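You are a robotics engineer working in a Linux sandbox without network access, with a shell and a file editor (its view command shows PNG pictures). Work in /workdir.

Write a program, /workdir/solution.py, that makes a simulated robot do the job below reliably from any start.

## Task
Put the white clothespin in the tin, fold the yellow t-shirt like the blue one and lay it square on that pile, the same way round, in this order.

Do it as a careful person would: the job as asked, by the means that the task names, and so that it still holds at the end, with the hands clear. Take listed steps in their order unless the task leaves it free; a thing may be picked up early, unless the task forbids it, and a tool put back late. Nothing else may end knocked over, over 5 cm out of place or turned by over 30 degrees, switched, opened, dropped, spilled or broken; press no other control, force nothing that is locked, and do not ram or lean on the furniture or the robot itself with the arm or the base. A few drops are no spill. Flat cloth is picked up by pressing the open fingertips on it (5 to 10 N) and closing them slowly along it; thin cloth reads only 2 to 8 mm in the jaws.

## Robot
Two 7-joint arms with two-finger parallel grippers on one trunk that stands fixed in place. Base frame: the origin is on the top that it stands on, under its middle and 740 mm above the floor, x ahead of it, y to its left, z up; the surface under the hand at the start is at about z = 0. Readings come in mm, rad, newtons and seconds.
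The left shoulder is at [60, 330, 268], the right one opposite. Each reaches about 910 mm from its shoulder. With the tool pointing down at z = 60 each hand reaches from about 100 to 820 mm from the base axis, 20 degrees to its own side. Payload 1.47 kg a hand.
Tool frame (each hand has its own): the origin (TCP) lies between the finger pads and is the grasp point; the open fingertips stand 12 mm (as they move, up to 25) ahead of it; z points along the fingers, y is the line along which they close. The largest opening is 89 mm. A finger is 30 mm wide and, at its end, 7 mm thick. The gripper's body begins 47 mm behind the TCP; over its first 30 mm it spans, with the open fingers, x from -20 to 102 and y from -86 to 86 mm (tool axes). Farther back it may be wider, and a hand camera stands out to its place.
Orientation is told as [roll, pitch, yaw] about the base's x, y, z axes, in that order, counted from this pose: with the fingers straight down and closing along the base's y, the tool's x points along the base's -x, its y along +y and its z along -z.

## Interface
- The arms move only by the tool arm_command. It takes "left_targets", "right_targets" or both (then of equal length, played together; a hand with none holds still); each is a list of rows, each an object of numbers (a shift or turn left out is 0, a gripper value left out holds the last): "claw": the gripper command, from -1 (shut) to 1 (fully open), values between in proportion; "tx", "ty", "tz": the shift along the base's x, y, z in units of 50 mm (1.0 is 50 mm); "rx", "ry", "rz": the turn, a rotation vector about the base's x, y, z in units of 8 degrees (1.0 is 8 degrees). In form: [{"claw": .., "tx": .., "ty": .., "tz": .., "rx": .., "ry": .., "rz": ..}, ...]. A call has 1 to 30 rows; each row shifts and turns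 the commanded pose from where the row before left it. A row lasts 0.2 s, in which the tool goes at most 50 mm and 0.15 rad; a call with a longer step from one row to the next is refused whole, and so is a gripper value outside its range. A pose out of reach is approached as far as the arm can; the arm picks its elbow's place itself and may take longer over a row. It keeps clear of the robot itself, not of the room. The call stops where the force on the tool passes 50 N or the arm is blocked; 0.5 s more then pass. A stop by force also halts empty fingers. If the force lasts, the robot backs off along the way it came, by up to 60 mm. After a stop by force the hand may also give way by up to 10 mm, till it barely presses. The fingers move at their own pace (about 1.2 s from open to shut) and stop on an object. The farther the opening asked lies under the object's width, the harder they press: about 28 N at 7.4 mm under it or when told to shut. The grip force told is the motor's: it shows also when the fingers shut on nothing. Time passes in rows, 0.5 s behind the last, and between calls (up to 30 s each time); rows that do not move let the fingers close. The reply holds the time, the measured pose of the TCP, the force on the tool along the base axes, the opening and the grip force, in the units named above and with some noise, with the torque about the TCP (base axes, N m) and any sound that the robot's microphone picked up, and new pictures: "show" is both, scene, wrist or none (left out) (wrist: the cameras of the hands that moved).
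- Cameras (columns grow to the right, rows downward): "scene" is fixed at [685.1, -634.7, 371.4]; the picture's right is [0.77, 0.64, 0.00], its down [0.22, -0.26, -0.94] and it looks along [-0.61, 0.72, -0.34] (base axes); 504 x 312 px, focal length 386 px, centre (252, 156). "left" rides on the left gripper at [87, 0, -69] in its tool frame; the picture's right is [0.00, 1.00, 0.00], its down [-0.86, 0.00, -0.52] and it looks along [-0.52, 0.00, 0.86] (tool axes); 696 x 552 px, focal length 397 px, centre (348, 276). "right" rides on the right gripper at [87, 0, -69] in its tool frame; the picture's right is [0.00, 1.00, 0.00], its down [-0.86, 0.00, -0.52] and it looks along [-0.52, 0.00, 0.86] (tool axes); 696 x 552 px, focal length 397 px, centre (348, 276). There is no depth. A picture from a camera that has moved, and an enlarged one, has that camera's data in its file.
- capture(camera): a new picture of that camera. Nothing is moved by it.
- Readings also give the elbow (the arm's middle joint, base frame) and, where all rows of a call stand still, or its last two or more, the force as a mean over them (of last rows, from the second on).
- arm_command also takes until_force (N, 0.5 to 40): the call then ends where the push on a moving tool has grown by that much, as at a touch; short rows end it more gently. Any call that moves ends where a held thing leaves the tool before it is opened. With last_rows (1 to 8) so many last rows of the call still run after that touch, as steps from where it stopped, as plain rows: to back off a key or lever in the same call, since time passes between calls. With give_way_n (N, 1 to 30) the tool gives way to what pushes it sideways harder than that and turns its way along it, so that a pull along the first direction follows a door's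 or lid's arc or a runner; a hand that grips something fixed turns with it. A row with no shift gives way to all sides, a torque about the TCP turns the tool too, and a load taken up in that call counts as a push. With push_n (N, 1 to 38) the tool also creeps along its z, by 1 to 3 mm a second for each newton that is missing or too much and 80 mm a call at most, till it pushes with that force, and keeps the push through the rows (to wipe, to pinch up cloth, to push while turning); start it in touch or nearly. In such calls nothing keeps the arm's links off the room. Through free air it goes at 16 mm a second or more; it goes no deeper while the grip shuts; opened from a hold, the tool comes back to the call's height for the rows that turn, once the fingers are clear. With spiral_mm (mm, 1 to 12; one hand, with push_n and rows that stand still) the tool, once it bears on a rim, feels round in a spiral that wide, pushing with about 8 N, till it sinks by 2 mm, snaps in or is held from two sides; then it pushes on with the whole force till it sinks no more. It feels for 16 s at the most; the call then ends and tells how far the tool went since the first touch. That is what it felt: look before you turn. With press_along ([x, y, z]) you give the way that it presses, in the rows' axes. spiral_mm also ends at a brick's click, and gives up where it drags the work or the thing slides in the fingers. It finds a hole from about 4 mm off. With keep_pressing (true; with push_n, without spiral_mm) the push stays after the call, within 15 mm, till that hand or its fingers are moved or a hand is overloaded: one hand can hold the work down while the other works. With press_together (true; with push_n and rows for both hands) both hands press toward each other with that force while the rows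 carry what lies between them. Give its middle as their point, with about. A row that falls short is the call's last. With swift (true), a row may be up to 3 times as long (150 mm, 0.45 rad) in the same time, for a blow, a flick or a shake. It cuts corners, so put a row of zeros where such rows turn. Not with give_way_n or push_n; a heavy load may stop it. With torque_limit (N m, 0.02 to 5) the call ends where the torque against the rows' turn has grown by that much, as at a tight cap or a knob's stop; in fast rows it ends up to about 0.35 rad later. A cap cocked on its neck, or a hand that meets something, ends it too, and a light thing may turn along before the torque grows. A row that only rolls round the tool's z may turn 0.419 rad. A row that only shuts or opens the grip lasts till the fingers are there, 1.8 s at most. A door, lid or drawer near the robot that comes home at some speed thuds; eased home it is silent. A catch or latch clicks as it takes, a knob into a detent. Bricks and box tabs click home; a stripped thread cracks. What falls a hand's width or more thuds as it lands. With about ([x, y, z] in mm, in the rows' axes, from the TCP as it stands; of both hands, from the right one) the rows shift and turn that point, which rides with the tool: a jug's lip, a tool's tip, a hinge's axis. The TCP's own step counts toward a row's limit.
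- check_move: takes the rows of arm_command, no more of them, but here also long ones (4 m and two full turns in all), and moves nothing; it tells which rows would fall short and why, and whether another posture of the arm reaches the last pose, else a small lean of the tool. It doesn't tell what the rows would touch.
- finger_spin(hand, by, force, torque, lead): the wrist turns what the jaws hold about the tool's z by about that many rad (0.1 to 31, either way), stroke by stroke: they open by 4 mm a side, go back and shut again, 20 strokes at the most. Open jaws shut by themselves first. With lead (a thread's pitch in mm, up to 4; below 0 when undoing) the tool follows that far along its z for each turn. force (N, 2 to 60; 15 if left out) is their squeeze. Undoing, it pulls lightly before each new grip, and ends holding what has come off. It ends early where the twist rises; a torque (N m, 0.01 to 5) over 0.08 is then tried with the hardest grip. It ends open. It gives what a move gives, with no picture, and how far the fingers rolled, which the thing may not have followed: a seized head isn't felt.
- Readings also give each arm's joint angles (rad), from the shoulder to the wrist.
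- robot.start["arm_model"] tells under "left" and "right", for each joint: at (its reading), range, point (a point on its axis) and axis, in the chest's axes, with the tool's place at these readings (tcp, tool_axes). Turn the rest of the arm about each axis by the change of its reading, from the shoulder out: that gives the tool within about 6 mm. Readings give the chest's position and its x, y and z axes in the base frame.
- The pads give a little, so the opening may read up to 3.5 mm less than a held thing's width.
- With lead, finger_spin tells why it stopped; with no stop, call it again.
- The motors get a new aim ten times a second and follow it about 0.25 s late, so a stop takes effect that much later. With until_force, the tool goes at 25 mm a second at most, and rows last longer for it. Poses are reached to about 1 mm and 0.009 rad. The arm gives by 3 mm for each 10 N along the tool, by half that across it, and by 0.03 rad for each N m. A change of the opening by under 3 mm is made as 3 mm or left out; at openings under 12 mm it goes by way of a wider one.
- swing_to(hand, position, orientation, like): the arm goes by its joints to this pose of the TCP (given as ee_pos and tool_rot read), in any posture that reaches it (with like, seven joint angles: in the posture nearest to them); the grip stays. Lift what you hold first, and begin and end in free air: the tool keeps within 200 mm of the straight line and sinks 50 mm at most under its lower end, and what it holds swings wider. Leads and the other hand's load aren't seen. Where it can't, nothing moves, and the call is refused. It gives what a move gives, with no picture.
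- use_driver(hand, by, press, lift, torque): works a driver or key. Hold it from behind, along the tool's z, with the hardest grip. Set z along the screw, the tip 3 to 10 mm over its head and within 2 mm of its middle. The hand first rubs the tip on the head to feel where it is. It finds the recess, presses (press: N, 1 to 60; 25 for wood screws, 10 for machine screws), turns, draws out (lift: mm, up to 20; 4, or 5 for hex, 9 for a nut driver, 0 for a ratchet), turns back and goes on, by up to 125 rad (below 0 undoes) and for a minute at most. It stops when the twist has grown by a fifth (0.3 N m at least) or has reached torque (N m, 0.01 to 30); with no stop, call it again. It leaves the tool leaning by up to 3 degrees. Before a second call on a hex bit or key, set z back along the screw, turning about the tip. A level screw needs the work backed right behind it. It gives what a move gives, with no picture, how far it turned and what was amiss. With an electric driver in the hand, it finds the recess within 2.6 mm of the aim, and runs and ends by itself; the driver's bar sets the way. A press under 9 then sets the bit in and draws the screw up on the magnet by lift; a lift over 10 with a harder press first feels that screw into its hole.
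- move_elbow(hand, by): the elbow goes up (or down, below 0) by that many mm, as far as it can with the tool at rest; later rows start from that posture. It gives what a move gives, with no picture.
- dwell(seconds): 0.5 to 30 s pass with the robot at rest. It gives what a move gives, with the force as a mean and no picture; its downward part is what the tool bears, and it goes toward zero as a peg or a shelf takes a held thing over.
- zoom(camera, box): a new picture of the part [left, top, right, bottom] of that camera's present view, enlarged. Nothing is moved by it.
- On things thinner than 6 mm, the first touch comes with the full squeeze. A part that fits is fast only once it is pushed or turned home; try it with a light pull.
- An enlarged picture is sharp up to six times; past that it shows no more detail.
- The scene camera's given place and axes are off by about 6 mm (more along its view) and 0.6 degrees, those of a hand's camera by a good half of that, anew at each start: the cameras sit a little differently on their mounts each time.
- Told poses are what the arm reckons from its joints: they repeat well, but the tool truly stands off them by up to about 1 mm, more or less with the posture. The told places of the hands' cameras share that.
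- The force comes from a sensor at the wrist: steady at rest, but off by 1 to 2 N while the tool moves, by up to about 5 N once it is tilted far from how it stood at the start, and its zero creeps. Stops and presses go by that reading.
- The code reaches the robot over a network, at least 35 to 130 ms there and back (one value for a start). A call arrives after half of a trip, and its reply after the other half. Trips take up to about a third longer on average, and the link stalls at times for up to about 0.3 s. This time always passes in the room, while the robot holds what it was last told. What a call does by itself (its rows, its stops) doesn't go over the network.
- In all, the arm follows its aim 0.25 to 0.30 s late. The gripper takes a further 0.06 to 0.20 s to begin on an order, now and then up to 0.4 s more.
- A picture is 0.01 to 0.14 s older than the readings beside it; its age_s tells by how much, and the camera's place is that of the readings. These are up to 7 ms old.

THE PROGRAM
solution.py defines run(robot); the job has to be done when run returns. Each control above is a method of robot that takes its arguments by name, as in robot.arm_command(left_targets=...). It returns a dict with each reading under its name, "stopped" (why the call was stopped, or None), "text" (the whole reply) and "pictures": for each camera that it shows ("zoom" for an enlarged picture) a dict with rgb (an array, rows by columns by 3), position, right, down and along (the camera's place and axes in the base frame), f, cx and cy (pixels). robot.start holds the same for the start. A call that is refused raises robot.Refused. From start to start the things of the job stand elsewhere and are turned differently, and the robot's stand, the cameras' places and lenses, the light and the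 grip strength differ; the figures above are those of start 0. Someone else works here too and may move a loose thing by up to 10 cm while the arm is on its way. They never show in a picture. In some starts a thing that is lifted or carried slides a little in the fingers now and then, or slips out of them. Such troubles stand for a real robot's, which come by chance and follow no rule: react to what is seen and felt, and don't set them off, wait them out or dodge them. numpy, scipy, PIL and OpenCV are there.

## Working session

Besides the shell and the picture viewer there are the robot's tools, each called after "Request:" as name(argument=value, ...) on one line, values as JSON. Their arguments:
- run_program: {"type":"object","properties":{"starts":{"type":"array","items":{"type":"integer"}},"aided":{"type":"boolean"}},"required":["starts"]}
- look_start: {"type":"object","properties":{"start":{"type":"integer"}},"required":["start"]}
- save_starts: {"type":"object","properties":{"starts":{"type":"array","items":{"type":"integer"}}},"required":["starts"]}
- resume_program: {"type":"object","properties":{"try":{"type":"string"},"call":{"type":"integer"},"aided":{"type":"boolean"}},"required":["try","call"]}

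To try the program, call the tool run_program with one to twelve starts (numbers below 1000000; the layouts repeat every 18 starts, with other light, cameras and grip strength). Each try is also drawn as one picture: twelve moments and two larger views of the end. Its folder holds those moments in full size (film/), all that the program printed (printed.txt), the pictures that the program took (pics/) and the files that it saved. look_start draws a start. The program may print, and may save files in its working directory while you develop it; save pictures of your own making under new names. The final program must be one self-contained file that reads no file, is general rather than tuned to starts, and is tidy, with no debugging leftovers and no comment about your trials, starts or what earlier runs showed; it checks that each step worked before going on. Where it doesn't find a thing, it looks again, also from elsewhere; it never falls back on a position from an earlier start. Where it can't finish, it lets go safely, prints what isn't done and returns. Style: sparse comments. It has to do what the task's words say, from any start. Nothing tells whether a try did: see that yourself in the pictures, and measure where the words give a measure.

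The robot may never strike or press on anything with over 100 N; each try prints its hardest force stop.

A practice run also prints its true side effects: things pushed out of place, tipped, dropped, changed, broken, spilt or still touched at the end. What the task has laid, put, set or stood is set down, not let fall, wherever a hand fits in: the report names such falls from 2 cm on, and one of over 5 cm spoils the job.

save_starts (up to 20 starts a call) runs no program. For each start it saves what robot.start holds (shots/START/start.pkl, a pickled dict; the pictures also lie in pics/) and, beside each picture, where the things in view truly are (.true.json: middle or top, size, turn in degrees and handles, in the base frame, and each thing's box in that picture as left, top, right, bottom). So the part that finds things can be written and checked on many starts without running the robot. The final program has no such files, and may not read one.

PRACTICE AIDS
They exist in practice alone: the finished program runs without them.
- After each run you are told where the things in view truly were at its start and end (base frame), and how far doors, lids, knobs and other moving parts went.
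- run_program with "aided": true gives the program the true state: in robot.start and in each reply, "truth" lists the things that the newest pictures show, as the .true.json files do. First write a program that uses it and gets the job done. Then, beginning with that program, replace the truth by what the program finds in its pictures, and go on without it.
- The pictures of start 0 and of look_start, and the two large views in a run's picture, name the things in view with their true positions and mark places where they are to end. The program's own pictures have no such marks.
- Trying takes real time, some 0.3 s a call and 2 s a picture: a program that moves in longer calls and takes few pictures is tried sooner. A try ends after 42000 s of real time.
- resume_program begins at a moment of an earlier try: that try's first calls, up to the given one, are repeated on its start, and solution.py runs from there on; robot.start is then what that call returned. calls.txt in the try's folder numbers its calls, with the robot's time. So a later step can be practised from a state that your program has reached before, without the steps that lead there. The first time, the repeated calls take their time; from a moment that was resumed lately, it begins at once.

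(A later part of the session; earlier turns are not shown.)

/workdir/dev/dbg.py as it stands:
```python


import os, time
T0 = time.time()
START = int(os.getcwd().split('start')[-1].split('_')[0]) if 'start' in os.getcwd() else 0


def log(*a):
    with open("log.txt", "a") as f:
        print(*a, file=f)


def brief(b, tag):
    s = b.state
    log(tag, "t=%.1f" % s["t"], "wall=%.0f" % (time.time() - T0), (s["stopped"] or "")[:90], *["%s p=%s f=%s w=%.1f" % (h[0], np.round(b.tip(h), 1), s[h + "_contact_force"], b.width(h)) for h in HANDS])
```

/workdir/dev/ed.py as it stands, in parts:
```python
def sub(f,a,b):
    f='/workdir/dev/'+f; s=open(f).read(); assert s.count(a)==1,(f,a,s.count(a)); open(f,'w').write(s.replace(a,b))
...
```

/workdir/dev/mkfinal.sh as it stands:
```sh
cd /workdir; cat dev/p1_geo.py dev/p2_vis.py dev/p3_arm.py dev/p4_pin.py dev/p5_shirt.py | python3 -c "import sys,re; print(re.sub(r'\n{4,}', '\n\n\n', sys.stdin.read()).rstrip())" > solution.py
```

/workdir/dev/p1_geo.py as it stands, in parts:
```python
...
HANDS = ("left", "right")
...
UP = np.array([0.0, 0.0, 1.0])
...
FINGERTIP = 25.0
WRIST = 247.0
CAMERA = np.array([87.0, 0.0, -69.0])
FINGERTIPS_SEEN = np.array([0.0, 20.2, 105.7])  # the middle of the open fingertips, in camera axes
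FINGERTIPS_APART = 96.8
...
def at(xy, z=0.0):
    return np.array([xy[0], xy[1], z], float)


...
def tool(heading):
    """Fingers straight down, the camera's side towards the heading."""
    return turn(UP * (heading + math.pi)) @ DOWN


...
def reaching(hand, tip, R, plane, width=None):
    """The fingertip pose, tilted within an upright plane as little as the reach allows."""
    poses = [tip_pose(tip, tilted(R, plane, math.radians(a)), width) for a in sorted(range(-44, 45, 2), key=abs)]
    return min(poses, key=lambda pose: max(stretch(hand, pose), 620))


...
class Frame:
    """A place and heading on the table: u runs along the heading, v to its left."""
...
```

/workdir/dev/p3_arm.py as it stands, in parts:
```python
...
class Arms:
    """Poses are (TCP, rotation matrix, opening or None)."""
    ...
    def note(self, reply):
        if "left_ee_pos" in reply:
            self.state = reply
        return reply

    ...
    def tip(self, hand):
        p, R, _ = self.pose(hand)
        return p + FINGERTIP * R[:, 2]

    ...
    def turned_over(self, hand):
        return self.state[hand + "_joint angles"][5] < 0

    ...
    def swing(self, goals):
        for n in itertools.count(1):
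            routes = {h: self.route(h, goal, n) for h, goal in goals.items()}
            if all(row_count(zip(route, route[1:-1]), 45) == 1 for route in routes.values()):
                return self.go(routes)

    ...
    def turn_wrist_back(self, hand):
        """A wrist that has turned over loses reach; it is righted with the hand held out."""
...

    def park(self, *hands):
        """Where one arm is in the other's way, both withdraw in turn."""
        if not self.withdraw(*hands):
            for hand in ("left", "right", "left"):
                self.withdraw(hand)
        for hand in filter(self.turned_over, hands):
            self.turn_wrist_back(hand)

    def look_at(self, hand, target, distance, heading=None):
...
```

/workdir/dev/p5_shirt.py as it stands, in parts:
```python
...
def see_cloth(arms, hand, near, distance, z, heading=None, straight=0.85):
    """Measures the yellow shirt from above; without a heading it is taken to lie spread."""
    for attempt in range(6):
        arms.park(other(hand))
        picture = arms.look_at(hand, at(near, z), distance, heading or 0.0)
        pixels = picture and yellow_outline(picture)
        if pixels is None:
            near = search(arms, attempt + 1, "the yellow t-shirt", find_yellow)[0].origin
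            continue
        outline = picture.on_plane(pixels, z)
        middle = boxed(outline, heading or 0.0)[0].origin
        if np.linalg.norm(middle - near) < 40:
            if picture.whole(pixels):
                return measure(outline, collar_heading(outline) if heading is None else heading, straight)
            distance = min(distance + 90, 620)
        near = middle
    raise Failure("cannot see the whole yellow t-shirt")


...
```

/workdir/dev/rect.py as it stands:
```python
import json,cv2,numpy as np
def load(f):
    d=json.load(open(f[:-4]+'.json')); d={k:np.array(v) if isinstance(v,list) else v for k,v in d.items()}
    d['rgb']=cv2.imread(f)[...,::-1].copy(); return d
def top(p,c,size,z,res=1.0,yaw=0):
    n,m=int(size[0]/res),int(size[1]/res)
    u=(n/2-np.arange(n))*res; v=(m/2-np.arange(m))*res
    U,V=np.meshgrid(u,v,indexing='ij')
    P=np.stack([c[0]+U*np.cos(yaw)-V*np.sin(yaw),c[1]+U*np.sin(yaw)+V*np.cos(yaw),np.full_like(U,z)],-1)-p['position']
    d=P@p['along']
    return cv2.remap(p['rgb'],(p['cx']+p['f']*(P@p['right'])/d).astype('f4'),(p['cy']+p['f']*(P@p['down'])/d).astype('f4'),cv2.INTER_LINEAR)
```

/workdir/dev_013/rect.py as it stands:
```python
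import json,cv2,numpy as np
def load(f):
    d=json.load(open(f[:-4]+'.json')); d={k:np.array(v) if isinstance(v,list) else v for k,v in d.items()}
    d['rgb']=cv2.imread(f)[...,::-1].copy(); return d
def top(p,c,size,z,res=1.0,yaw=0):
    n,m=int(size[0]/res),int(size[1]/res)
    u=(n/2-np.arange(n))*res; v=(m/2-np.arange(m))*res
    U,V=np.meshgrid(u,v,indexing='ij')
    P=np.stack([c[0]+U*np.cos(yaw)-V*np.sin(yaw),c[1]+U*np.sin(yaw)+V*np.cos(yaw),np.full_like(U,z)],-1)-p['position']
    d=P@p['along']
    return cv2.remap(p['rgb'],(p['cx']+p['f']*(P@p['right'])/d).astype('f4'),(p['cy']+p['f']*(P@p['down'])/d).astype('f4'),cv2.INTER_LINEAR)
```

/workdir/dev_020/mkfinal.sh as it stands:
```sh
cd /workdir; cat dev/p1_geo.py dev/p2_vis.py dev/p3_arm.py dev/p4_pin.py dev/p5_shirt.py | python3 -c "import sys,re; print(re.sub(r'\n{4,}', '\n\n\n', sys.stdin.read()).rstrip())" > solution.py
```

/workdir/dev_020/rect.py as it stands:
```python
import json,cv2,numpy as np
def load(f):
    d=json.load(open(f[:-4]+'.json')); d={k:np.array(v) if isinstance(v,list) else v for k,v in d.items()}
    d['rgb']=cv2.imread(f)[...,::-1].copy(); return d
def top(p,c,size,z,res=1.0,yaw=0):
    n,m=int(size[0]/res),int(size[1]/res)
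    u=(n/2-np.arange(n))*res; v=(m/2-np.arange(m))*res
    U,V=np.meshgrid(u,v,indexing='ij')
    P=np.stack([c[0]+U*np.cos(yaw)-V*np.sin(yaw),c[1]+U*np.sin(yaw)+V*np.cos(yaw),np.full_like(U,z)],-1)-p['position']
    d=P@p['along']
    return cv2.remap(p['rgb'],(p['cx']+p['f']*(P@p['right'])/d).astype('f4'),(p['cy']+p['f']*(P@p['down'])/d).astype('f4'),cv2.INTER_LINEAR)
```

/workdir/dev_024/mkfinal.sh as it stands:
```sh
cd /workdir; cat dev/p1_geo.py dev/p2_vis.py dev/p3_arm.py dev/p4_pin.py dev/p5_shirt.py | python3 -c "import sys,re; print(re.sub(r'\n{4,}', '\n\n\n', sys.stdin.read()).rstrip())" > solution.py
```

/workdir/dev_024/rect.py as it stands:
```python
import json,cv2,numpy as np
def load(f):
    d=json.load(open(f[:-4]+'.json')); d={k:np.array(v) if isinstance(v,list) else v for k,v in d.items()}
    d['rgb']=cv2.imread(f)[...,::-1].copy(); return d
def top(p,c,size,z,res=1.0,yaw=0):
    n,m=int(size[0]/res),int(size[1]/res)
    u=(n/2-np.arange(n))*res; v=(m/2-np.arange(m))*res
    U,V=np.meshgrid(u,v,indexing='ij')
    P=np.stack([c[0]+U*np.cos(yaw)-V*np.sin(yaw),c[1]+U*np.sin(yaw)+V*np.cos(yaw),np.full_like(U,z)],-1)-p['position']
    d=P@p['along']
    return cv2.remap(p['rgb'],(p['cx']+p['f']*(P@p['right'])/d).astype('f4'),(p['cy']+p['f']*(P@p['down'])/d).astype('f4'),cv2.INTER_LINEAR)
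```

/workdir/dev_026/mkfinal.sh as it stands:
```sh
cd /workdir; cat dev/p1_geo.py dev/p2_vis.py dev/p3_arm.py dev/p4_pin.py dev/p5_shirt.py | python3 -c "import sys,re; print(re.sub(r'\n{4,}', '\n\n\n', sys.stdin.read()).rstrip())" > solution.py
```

View /workdir/out/b038.png

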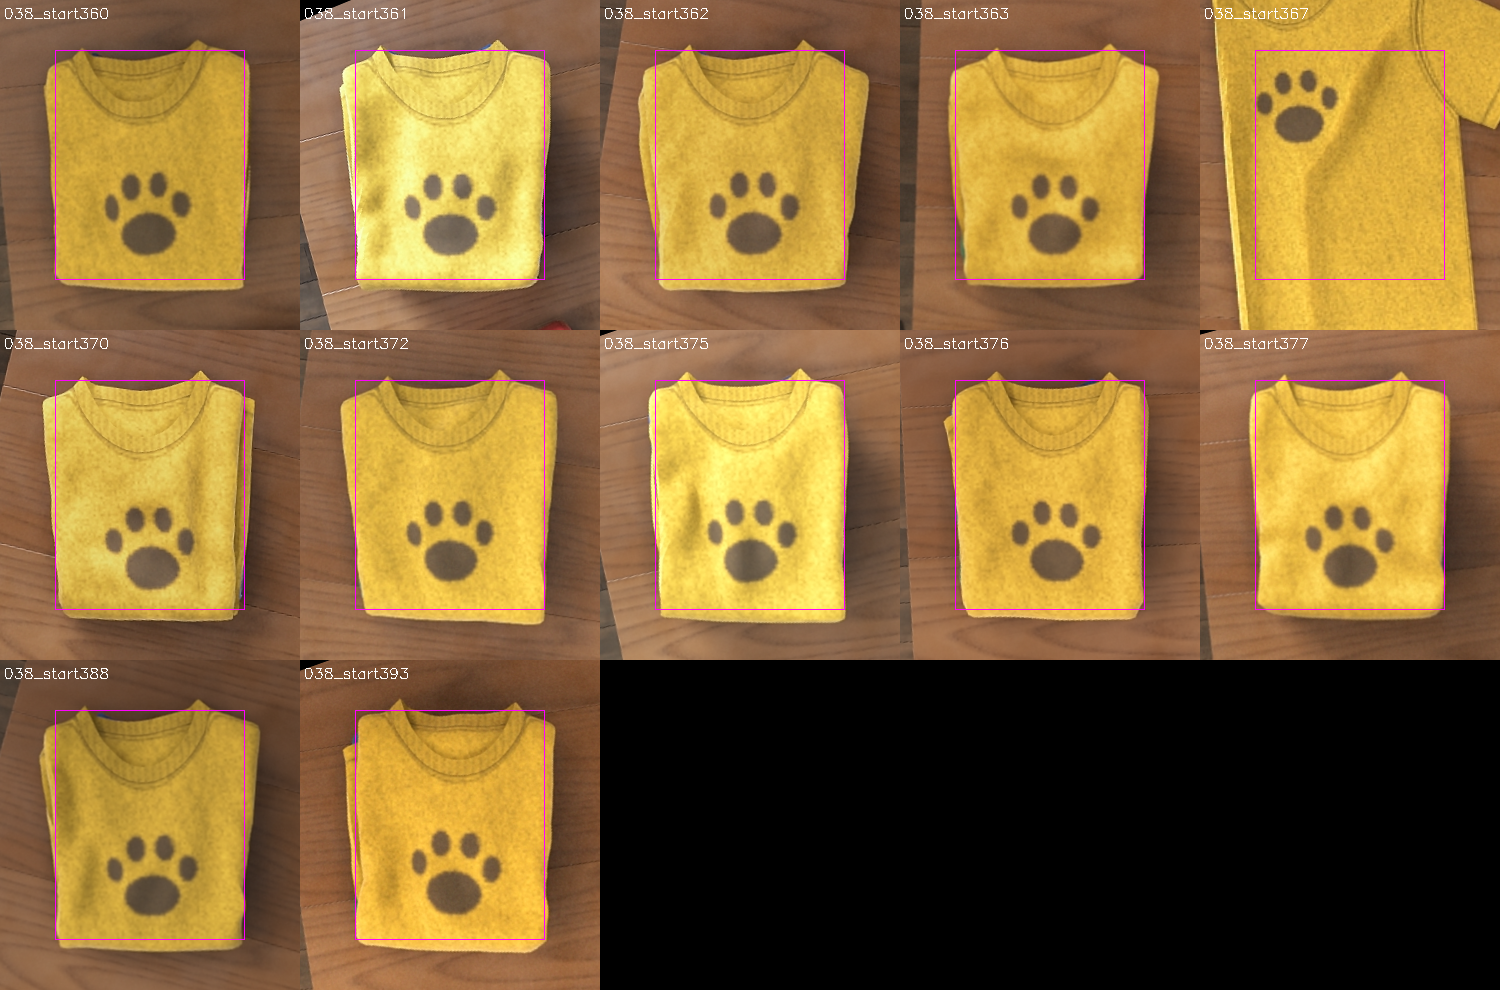

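```bash
cd /workdir && python3 dev/t17.py $(ls -d runs/038* | grep -v 367) | head -11; tail -32 runs/038_start367/log.txt | cut -c1-560; tail -22 runs/038_start367/calls.txt | tr '\n' ';'
```

```text
start375     L15 pile 175 strip 157 161 160 163 161 159  packet 166 177 179  final 166 175 175  max 181 vs 180
start377     L17 pile 174 strip 158 161 163 164 167 166  packet 168 174 184  final 167 172 179  max 181 vs 179
start376     L16 pile 171 strip 155 153 159 163 166 163  packet 165 177 187  final 163 170 183  max 184 vs 176
start360     L0  pile 175 strip 160 161 163 165 164 161  packet 168 178 189  final 169 178 185  max 185 vs 180
start361     L1  pile 176 strip 156 160 164 163 167 166  packet 166 175 184  final 156 172 182  max 186 vs 181
start363     L3  pile 169 strip 152 152 160 161 162 164  packet 160 176 189  final 160 177 185  max 189 vs 174
start393     L15 pile 176 strip 160 161 163 164 166 166  packet 169 180 190  final 172 182 187  max 190 vs 180
start370     L10 pile 176 strip 151 156 161 162 164 165  packet 162 173 182  final 161 179 187  max 191 vs 181
start372     L12 pile 172 strip 161 162 163 164 167 166  packet 169 173 187  final 165 181 193  max 195 vs 177
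start388     L10 pile 174 strip 158 162 164 166 168 166  packet 165 177 196  final 167 181 195  max 198 vs 179
start362     L2  pile 175 strip 152 156 159 163 168 169  packet 162 188 207  final 170 194 205  max 207 vs 180
66.2 w64   r [350, -396, 305] f=[0.2, 0.0, -0.1] w=88.7
69.5 w67   l [293, 91, 445] f=[-0.1, 0.0, 0.2] w=88.7
71.5 w69   l [327, -78, 444] f=[0.0, 0.0, 0.5] w=88.7
   see_cloth Cloth(F(134,-117,7) 450x332 v -258..259)
76.0 w73   r [148, -42, 114] f=[-0.3, 0.2, -0.5] w=39.7 l [532, 9, 114] f=[-0.1, -0.2, 0.0] w=40.0
77.3 w77   r [147, -41, 5] f=[0.0, -0.1, -0.3] w=39.7 l [533, 9, 4] f=[0.2, -0.3, -0.1] w=40.0
78.5 w98 ['push_n']  r [148, -39, 1] f=[-1.1, -2.5, 9.6] w=40.3 l [534, 7, 1] f=[-2.2, 0.8, 8.1] w=40.9
85.8 w222 ['push_n']  r [148, -38, 2] f=[0.5, 1.4, 6.1] w=3.5 l [534, 7, 3] f=[0.5, -0.5, 6.2] w=5.2
   pinch .
89.5 w274   r [135, 31, 5] f=[0.7, -0.7, 2.1] w=3.5 l [525, 84, 4] f=[-1.3, -0.5, 2.6] w=5.2
91.0 w292   r [136, 31, 5] f=[0.4, 0.7, 1.6] w=27.5 l [525, 85, 4] f=[-0.6, 0.9, 2.8] w=28.1
92.2 w302   r [131, 67, 58] f=[0.0, 0.8, 0.0] w=27.5 l [522, 116, 57] f=[-0.2, -0.1, 0.1] w=28.4
94.3 w304   r [240, 67, 58] f=[-0.1, -0.1, -0.1] w=27.5
95.5 w304   r [240, 67, 96] f=[-0.2, 0.1, 0.0] w=27.5
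   SHORT None grip_force: 0.0 | right_joint angles: [0.656, 0.047, 0.49, 2.328, -0.031, 0.768, 1.054] | right_elbow: [92.8, -274.0, 559.0] | right hand out of reach, approached as far as the arm can: row 2 (row 2: the arm would meet the other arm; short by 34.0 mm and 0.0 rad) | right joints allow a turn about the tool's z of: [1.92, -4.014] | chest position: [0.0, -0.0, 268.1] | chest axes: [[1.0, 0.0, 0.0], [0.0, 1.0, 0.0], [0.0, 0.0, 1.0]] [[240.0, 66.0, 155.0]]
97.5 w306   r [241, 65, 96] f=[-0.3, 0.2, -0.1] w=88.7
   SHORT None _grip_force: 0.1 | right_joint angles: [0.653, 0.04, 0.489, 2.334, -0.028, 0.77, 1.045] | right_elbow: [91.2, -275.0, 559.1] | right hand out of reach, approached as far as the arm can: row 2 (row 2: the arm would meet the other arm; short by 40.0 mm and 0.0 rad) | right joints allow a turn about the tool's z of: [1.92, -4.014] | chest position: [0.0, -0.0, 268.1] | chest axes: [[1.0, 0.0, 0.0], [0.0, 1.0, 0.0], [0.0, 0.0, 1.0]] [[350.0, -396.0, 330.0]]
98.6 w307   l [522, 117, 131] f=[0.2, -0.4, 0.5] w=28.4
102.4 w309   l [350, 396, 304] f=[0.0, -0.2, 0.1] w=88.4
104.1 w310   r [242, 66, 129] f=[0.1, 0.0, -0.6] w=88.7
107.9 w313   r [350, -397, 305] f=[0.0, 0.2, -0.5] w=88.7
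112.0 w316   l [331, -79, 426] f=[-0.2, 0.0, 0.2] w=88.4
   see_cloth Cloth(F(132,-77,8) 448x242 v -216..124)
115.9 w319   r [233, -104, 114] f=[-0.1, 0.1, -0.4] w=40.0 l [542, -58, 114] f=[-0.2, 0.1, -0.1] w=40.0
   SHORT None 1, 0.227, 0.883, 0.604] | right_elbow: [-43.9, -380.0, 543.0] | right hand out of reach, approached as far as the arm can: row 11 (row 11: the arm would meet the other arm; short by 35.0 mm and 0.0 rad) | left joints allow a turn about the tool's z of: [3.665, 0.0] | right joints allow a turn about the tool's z of: [2.793, 0.0] | chest position: [0.0, -0.0, 268.1] | chest axes: [[1.0, 0.0, 0.0], [0.0, 1.0, 0.0], [0.0, 0.0, 1.0]] [[157.0, -104.0, 139.0], [542.0, -59.0, 139.0]]
116.7 w319   r [233, -104, 131] f=[0.2, 0.1, -0.2] w=40.0 l [542, -59, 130] f=[-0.3, -0.3, 0.1] w=40.0
121.6 w322   r [350, -397, 305] f=[0.0, 0.2, -0.3] w=88.7 l [350, 396, 305] f=[0.0, 0.2, -0.2] w=88.7
126.4 w326   r [228, -103, 113] f=[0.3, 0.0, -0.2] w=40.3 l [543, -59, 113] f=[0.2, -0.1, 0.3] w=40.0
   SHORT None 0.892, 0.609] | right_elbow: [-45.0, -382.1, 542.1] | right hand out of reach, approached as far as the arm can: row 17 (row 17: the arm would meet the other arm; short by 30.0 mm and 0.0 rad) | left joints allow a turn about the tool's z of: [3.665, 0.0] | right joints allow a turn about the tool's z of: [2.793, -4.014] | chest position: [0.0, -0.0, 268.1] | chest axes: [[1.0, -0.0001, 0.0], [0.0001, 1.0, 0.0], [0.0, 0.0, 1.0]] [[157.0, -104.0, 139.0], [542.0, -59.0, 139.0]]
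127.2 w326   l [543, -59, 131] f=[-0.2, -0.1, 0.3] w=40.0 r [228, -103, 131] f=[0.2, 0.1, -0.4] w=40.3
132.3 w329   l [350, 396, 305] f=[0.1, 0.2, 0.0] w=88.7 r [351, -396, 305] f=[0.0, 0.2, -0.3] w=88.4
END
55 77.3 s arm_command;56 78.5 s arm_command;57 85.8 s arm_command;58 89.5 s arm_command;59 91.0 s arm_command;60 92.2 s arm_command;61 94.3 s arm_command;62 95.5 s arm_command;63 97.5 s arm_command;64 98.6 s arm_command;65 102.4 s arm_command;66 104.1 s arm_command;67 107.9 s arm_command;68 108.0 s check_move;69 112.0 s arm_command;70 112.1 s capture;71 115.9 s arm_command;72 116.7 s arm_command;73 121.6 s arm_command;74 126.4 s arm_command;75 127.2 s arm_command;76 132.3 s arm_command;
```

```bash
cd /workdir && ls runs/038_start367/film; python3 - <<'E'
import cv2,glob,numpy as np
fs=sorted(glob.glob('/workdir/runs/038_start367/film/*.png'))[-6:]
ims=[cv2.imread(f) for f in fs]
for im,f in zip(ims,fs): cv2.putText(im,f.split('/')[-1],(3,18),0,.6,(0,0,255),2)
cv2.imwrite('/workdir/out/a.png',np.vstack([np.hstack(ims[:3]),np.hstack(ims[3:])]))
E
grep -n -B1 -A6 "see_cloth Cloth" runs/037_start331/log.txt | sed -n 1,20p | cut -c1-140; grep -c "meet the other" runs/03[78]*/log.txt | tr '\n' ' '
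```

```text
00_0s.png
01_12s.png
02_24s.png
03_33s.png
04_44s.png
05_59s.png
06_71s.png
07_86s.png
08_98s.png
09_104s.png
10_122s.png
11_132s.png
44-70.6 w60   l [326, -77, 444] f=[-0.3, -0.3, -0.2] w=88.8
45:   see_cloth Cloth(F(134,-117,7) 451x332 v -260..259)
46-75.5 w64   r [146, -42, 114] f=[0.4, -0.1, -0.1] w=31.9 l [533, 10, 114] f=[-0.1, -0.1, 0.0] w=31.7
47-77.5 w75   r [147, -41, 5] f=[0.0, 0.0, 0.0] w=31.9 l [532, 10, 4] f=[0.1, -0.1, -0.1] w=31.7
48-78.8 w93 ['push_n']  r [148, -39, 2] f=[-1.2, -2.6, 11.3] w=32.4 l [533, 8, 2] f=[-1.4, 0.9, 7.5] w=31.9
49-85.7 w224 ['push_n']  r [149, -39, 2] f=[-0.2, -1.1, 6.7] w=4.3 l [534, 8, 2] f=[-0.6, 0.7, 7.7] w=3.6
50-   pinch .
51-88.1 w269   r [149, -39, 3] f=[0.0, 0.0, 0.8] w=31.9 l [533, 8, 3] f=[-0.1, 0.0, 0.5] w=31.7
--
70-124.0 w483   l [331, -83, 426] f=[-0.1, -0.3, -0.2] w=88.8
71:   see_cloth Cloth(F(126,-61,6) 448x245 v -216..125)
72-129.7 w488   r [152, -90, 114] f=[0.1, -0.4, -0.1] w=31.9 l [538, -54, 114] f=[0.2, -0.1, -0.6] w=31.9
73-131.1 w494   r [151, -89, 5] f=[-0.3, -0.4, 0.0] w=31.9 l [538, -54, 4] f=[0.1, -0.4, -0.6] w=31.9
74-132.4 w512 ['push_n']  r [151, -88, 3] f=[-0.3, -0.5, 4.2] w=31.9 l [539, -55, 2] f=[-2.0, 0.8, 7.2] w=31.9
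75-135.2 w583 ['push_n']  r [151, -88, 2] f=[-0.8, -1.0, 9.3] w=4.1 l [539, -55, 2] f=[0.1, 0.0, 6.3] w=4.1
76-   pinch .
77-137.2 w633   r [152, -87, 3] f=[0.3, 0.0, 2.8] w=31.7 l [539, -55, 2] f=[0.0, -0.6, 1.4] w=31.7
--
91-163.9 w830   l [322, -13, 427] f=[-0.3, -0.3, -0.7] w=88.8
92:   see_cloth Cloth(F(120,-32,6) 448x157 v -83..80)
runs/037_start308/log.txt:0 runs/037_start309/log.txt:0 runs/037_start311/log.txt:1 runs/037_start316/log.txt:0 runs/037_start321/log.txt:0 runs/037_start323/log.txt:0 runs/037_start324/log.txt:0 runs/037_start331/log.txt:2 runs/037_start334/log.txt:0 runs/037_start339/log.txt:0 runs/037_start341/log.txt:1 runs/037_start352/log.txt:0 runs/038_start360/log.txt:0 runs/038_start361/log.txt:2 runs/038_start362/log.txt:0 runs/038_start363/log.txt:0 runs/038_start367/log.txt:4 runs/038_start370/log.txt:0 runs/038_start372/log.txt:2 runs/038_start375/log.txt:0 runs/038_start376/log.txt:0 runs/038_start377/log.txt:2 runs/038_start388/log.txt:0 runs/038_start393/log.txt:0 
```

View /workdir/out/a.png

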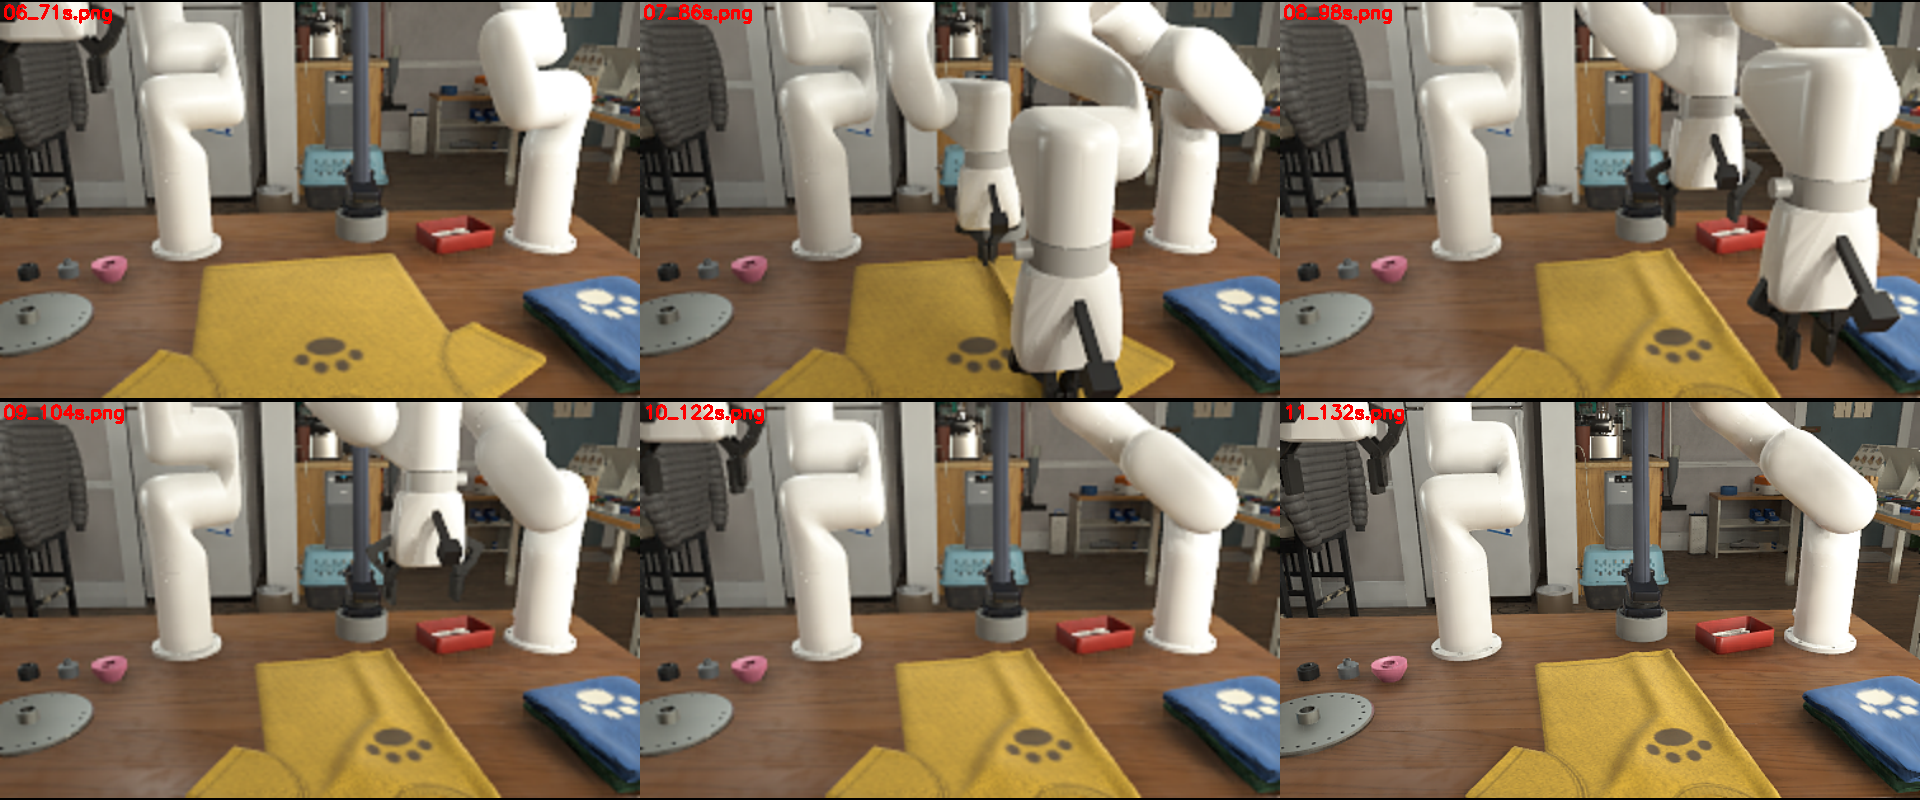

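```bash
cd /workdir && cat > dev/e17run.py <<'E'


def run(robot):
    arms = Arms(robot)
    def why(t): return ' || '.join(l[l.find('('):] for l in t.split('\n') if 'short' in l or 'blocked' in l)[:120]
    def show(tag, ok=None):
        s = arms.state
        log(tag, ok, 't', s['t'], why(s.get('text', '')), *['%s %s q=%s e=%s' % (h[0], arms.tip(h).round().astype(int).tolist(), np.round(s[h + '_joint angles'], 1).tolist(), np.round(s[h + '_elbow']).astype(int).tolist()) for h in HANDS])
    frame = Frame((0, 0), math.radians(7))
    def hovers(r, l):
        poses = {h: reaching(h, at(xy, 4), tool(frame.heading), frame.left, 40) for h, xy in (("right", r), ("left", l))}
        return {h: (p + UP * 110, R, w) for h, (p, R, w) in poses.items()}
    H = hovers((157, -104), (542, -59))
    show('start')
    show('swing', arms.swing(H))
    arms.park(*HANDS); show('parked')
    ok = arms.swing({'right': H['right']}) and arms.swing({'left': H['left']}); show('one by one', ok)
    arms.park(*HANDS); show('parked')
    for h in HANDS:
        r = arms.note(robot.move_elbow(hand=h, by=300)); show('elbow up ' + h); log(r['text'][:160].replace('\n', ' '))
    show('swing', arms.swing(H))
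    show('further', arms.swing(hovers((157, -134), (542, -89))))
    show('further', arms.swing(hovers((157, -164), (542, -119))))
    arms.park(*HANDS); show('parked')
    for h in HANDS:
        try:
            like = {'left': [1.072, -0.473, -0.417, 2.178, -0.188, 1.405, -2.412], 'right': [1.377, -0.592, -0.792, 2.105, -0.41, 1.485, -2.426]}[h]
            r = arms.note(robot.swing_to(hand=h, position=arms.state[h + '_ee_pos'], orientation=arms.state[h + '_tool_rot'], like=like)); show('swing_to ' + h)
        except robot.Refused as e: log('refused', e)
    show('swing', arms.swing(H))
    show('further', arms.swing(hovers((157, -134), (542, -89))))
    show('further', arms.swing(hovers((157, -164), (542, -119))))
    arms.park(*HANDS); show('parked')
    log('END')
E
cat dev/p1_geo.py dev/p2_vis.py dev/p3_arm.py dev/p4_pin.py dev/p5_shirt.py dev/dbg.py dev/e17run.py > solution.py; python3 -m py_compile solution.py
```

```text
(no output)
```

Request:
resume_program(try="038_start367", call=70, aided=false)

```text
start 367: the program ran to its end; ended at 181 s after 26 calls; force stops 0; side effects: none; picture: runs/039_start367/film.png
truly, at the start (base frame, mm): white clothespin middle [323.0, -314.0, 8.0], turned 24.0 degrees; yellow t-shirt middle [366.0, -89.0, 2.0], its own corners (two of the hem, then the upper outer ends) [[116.0, 48.0, 2.0], [156.0, -283.0, 2.0], [511.0, -326.0, 3.0], [449.0, 175.0, 3.0]], the middle of its top edge [567.0, -65.0, 2.0], 100% lying open; drinking disc middle [325.0, -493.0, 11.0], turned -90.0 degrees; spout cup middle [185.0, -428.0, 14.0], turned -90.0 degrees; folded blue t-shirt middle [407.0, 299.0, 31.0], turned -75.0 degrees; pump cover middle [170.0, -502.0, 15.0], turned -90.0 degrees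; folded green t-shirt middle [405.0, 308.0, 10.0], turned -78.0 degrees
truly, at the end (base frame, mm): white clothespin middle [54.0, 162.0, 12.0], turned 110.0 degrees; yellow t-shirt middle [362.0, -40.0, 4.0], its own corners (two of the hem, then the upper outer ends) [[128.0, -34.0, 2.0], [151.0, -197.0, 2.0], [505.0, -234.0, 4.0], [467.0, -62.0, 5.0]], the middle of its top edge [556.0, 25.0, 2.0], 75% lying open; folded blue t-shirt middle [407.0, 299.0, 31.0], turned -75.0 degrees; folded green t-shirt middle [405.0, 308.0, 10.0], turned -78.0 degrees; drinking disc middle [325.0, -493.0, 11.0], turned -90.0 degrees; spout cup middle [185.0, -428.0, 14.0], turned -90.0 degrees; pump cover middle [170.0, -502.0, 15.0], turned -90.0 degrees; pump motor middle [175.0, -565.0, 11.0], turned -90.0 degrees; fountain bowl middle [260.0, -700.0, 30.0], turned -90.0 degrees
```

```bash
cd /workdir && sh dev/mkfinal.sh; cat runs/039*/log.txt
```

```text
start None t 112.1  l [331, -79, 426] q=[-0.9, -1.0, 1.1, 1.5, 0.7, 1.8, 0.5] e=[-48, 129, 459] r [350, -396, 305] q=[0.2, -0.6, -0.3, 2.3, -0.2, 1.5, -0.0] e=[-73, -367, 532]
swing False t 115.7 (row 11: the arm would meet the other arm; short by 34.0 mm and 0.0 rad) l [543, -58, 114] q=[-1.7, -1.1, 1.8, 1.4, 1.1, 1.4, 0.3] e=[136, 70, 391] r [232, -104, 114] q=[0.6, -0.6, 0.3, 2.8, 0.2, 0.9, 0.6] e=[-45, -380, 542]
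parked None t 121.4  l [349, 396, 306] q=[-1.3, -0.9, 0.7, 2.3, 0.5, 1.7, -0.8] e=[38, 125, 482] r [350, -395, 305] q=[0.2, -0.7, -0.3, 2.3, -0.2, 1.5, -0.0] e=[-73, -370, 531]
one by one True t 130.7  l [542, -60, 114] q=[-1.7, -1.1, 1.8, 1.4, 1.1, 1.4, 0.3] e=[136, 71, 393] r [157, -104, 114] q=[0.8, -0.8, 0.4, 2.9, 0.3, 1.0, 0.8] e=[-74, -434, 513]
parked None t 143.4  l [350, 396, 305] q=[-1.3, -0.9, 0.7, 2.3, 0.5, 1.6, -0.8] e=[35, 127, 485] r [350, -396, 305] q=[1.7, -1.5, -0.6, 2.2, -0.9, 2.3, 1.0] e=[128, -615, 317]
elbow up left None t 144.8  l [350, 395, 305] q=[-0.7, -0.7, 0.3, 2.3, 0.2, 1.5, -0.4] e=[-38, 228, 530] r [350, -396, 304] q=[1.7, -1.5, -0.6, 2.2, -0.9, 2.3, 1.0] e=[129, -615, 318]
t: 144.8 left_ee_pos: [350.1, 395.4, 330.4] left_tool_rot: [-0.002, -0.005, 3.135] left_contact_force: [-0.1, -0.2, 0.3] left_wrist_torque: [0.02, -0.02, 0.01] 
elbow up right None t 147.1  l [350, 396, 306] q=[-0.7, -0.7, 0.3, 2.3, 0.2, 1.5, -0.4] e=[-38, 228, 530] r [351, -396, 305] q=[0.1, -0.6, -0.2, 2.3, -0.1, 1.5, -0.1] e=[-72, -350, 534]
t: 147.1 left_ee_pos: [350.1, 395.5, 330.5] left_tool_rot: [-0.002, -0.004, 3.136] left_contact_force: [0.2, 0.0, 0.1] left_wrist_torque: [0.01, 0.02, 0.01] lef
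swing True t 152.5  l [542, -58, 114] q=[0.1, 0.7, 0.7, 1.5, -0.5, 1.2, 1.1] e=[276, 263, 462] r [157, -105, 114] q=[0.7, -0.8, 0.5, 2.9, 0.4, 1.0, 0.7] e=[-97, -423, 503]
further True t 154.2  l [542, -89, 114] q=[0.2, 0.8, 0.7, 1.4, -0.5, 1.2, 1.1] e=[280, 242, 448] r [157, -135, 114] q=[0.7, -1.0, 0.5, 3.0, 0.4, 1.1, 0.6] e=[-119, -445, 476]
further True t 156.0  l [542, -118, 114] q=[0.3, 0.9, 0.7, 1.2, -0.6, 1.3, 1.1] e=[287, 220, 426] r [156, -164, 114] q=[0.7, -1.1, 0.4, 3.0, 0.4, 1.2, 0.6] e=[-140, -462, 445]
parked None t 163.3  l [349, 396, 306] q=[-0.7, -0.7, 0.3, 2.3, 0.2, 1.5, -0.5] e=[-37, 222, 528] r [350, -397, 306] q=[0.1, -0.6, -0.2, 2.3, -0.1, 1.5, -0.1] e=[-71, -350, 535]
swing_to left None t 164.2  l [350, 396, 306] q=[-0.7, -0.7, 0.4, 2.3, 0.2, 1.5, -0.5] e=[-34, 218, 527] r [350, -396, 306] q=[0.1, -0.6, -0.2, 2.3, -0.1, 1.5, -0.1] e=[-71, -350, 535]
swing_to right None t 165.8  l [350, 396, 306] q=[-0.7, -0.7, 0.4, 2.3, 0.2, 1.5, -0.5] e=[-34, 218, 527] r [350, -396, 305] q=[-0.7, -0.7, 0.3, 2.3, 0.2, 1.5, -0.4] e=[-40, -234, 531]
swing True t 170.9  l [541, -59, 113] q=[0.1, 0.7, 0.8, 1.5, -0.6, 1.2, 1.1] e=[281, 270, 458] r [157, -105, 115] q=[0.2, -1.2, 0.9, 2.8, 0.9, 1.3, 0.3] e=[-201, -338, 412]
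further True t 172.5  l [542, -89, 114] q=[0.2, 0.8, 0.8, 1.3, -0.6, 1.2, 1.1] e=[287, 246, 441] r [158, -133, 114] q=[0.2, -1.3, 0.9, 2.9, 0.8, 1.4, 0.3] e=[-210, -350, 392]
further True t 174.2  l [542, -119, 114] q=[0.3, 0.9, 0.8, 1.2, -0.6, 1.3, 1.2] e=[289, 223, 425] r [157, -164, 114] q=[0.3, -1.4, 0.8, 3.0, 0.8, 1.5, 0.2] e=[-221, -364, 362]
parked None t 181.3  l [350, 395, 305] q=[-0.8, -0.7, 0.4, 2.3, 0.3, 1.5, -0.5] e=[-30, 209, 525] r [349, -396, 304] q=[-0.6, -0.6, 0.3, 2.3, 0.2, 1.5, -0.4] e=[-45, -241, 532]
END
```

```bash
cd /workdir && python3 - <<'E'
import sys; sys.path.insert(0,'dev')
from ed import *
sub('p3_arm.py','''        for hand in filter(self.turned_over, hands):
            self.turn_wrist_back(hand)
''','''        for hand in hands:
            if self.turned_over(hand):
                self.turn_wrist_back(hand)
            self.raise_elbow(hand)
''')
sub('p3_arm.py','''    def park(self, *hands):''','''    def raise_elbow(self, hand):
        """A sunken elbow gets in the other arm's way."""
        if self.state[hand + "_elbow"][2] < ELBOW_PARKED:
            with contextlib.suppress(self.robot.Refused):
                self.note(self.robot.move_elbow(hand=hand, by=300))

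    def park(self, *hands):''')
sub('p1_geo.py','''WRIST = 247.0
''','''WRIST = 247.0
ELBOW_PARKED = 520.0
''')
sub('p5_shirt.py','''find_yellow)[0].origin
    strip = fold_sides''','''find_yellow)[0].origin
    arms.park(*HANDS)
    strip = fold_sides''')
E
grep -n "def \|elbow" dev/mock.py | head -30; sh dev/mkfinal.sh; cp solution.py dev/solution_040.py; diff dev/solution_038.py dev/solution_040.py | grep -c '^[<>]'; grep -h SHORT runs/03[78]*/log.txt | sed 's/.*| \(left\|right\) hand out of reach.*(\(row [0-9]*: [a-z ]*\);.* \(\[\[.*\]\]\)$/\1 \2 \3/' | cut -c1-150
```

```text
9:def box(F, a, b, c, d): return np.array([F(a, c), F(b, c), F(b, d), F(a, d)])
10:def fr(t, add=0): return S.Frame(t['centre'], math.radians(t['yaw'] + add))
13:    def __init__(s):
19:    def yellow(s):
25:    def pic(s, h):
28:        def draw(xy, z, col):
37:    def reply(s, stopped=None):
43:    def capture(s, camera): return dict(s.reply(), pictures={camera: s.pic(camera)})
44:    def check_move(s, **k): return dict(text='every row is in reach', stopped=None)
45:    def dwell(s, seconds): return s.reply()
46:    def arm_command(s, **k):
14
right row 2: the arm would meet the other arm [[350.0, -396.0, 330.0]]
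right row 2: the arm would meet the other arm [[241.0, 66.0, 155.0]]
right row 2: the arm would meet the other arm [[350.0, -396.0, 330.0]]
right row 3: the arm would meet the other arm [[350.0, -396.0, 330.0]]
right row 2: the arm would meet the other arm [[239.0, 58.0, 155.0]]
right row 2: the arm would meet the other arm [[350.0, -396.0, 330.0]]
right row 2: the arm would meet the other arm [[240.0, 66.0, 155.0]]
right row 2: the arm would meet the other arm [[350.0, -396.0, 330.0]]
right row 11: the arm would meet the other arm [[157.0, -104.0, 139.0], [542.0, -59.0, 139.0]]
right row 17: the arm would meet the other arm [[157.0, -104.0, 139.0], [542.0, -59.0, 139.0]]
right row 2: the arm would meet the other arm [[240.0, 67.0, 155.0]]
right row 2: the arm would meet the other arm [[350.0, -396.0, 330.0]]
right row 2: the arm would meet the other arm [[240.0, 216.0, 155.0]]
right row 3: the arm would meet the other arm [[350.0, -396.0, 330.0]]
```

```bash
cd /workdir && cmp solution.py dev/solution_040.py && python3 -m py_compile solution.py && awk 'length>120' solution.py | wc -l && wc -l solution.py && ls runs | tail -5
```

```text
0
1016 solution.py
038_start376
038_start377
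038_start388
038_start393
039_start367
```

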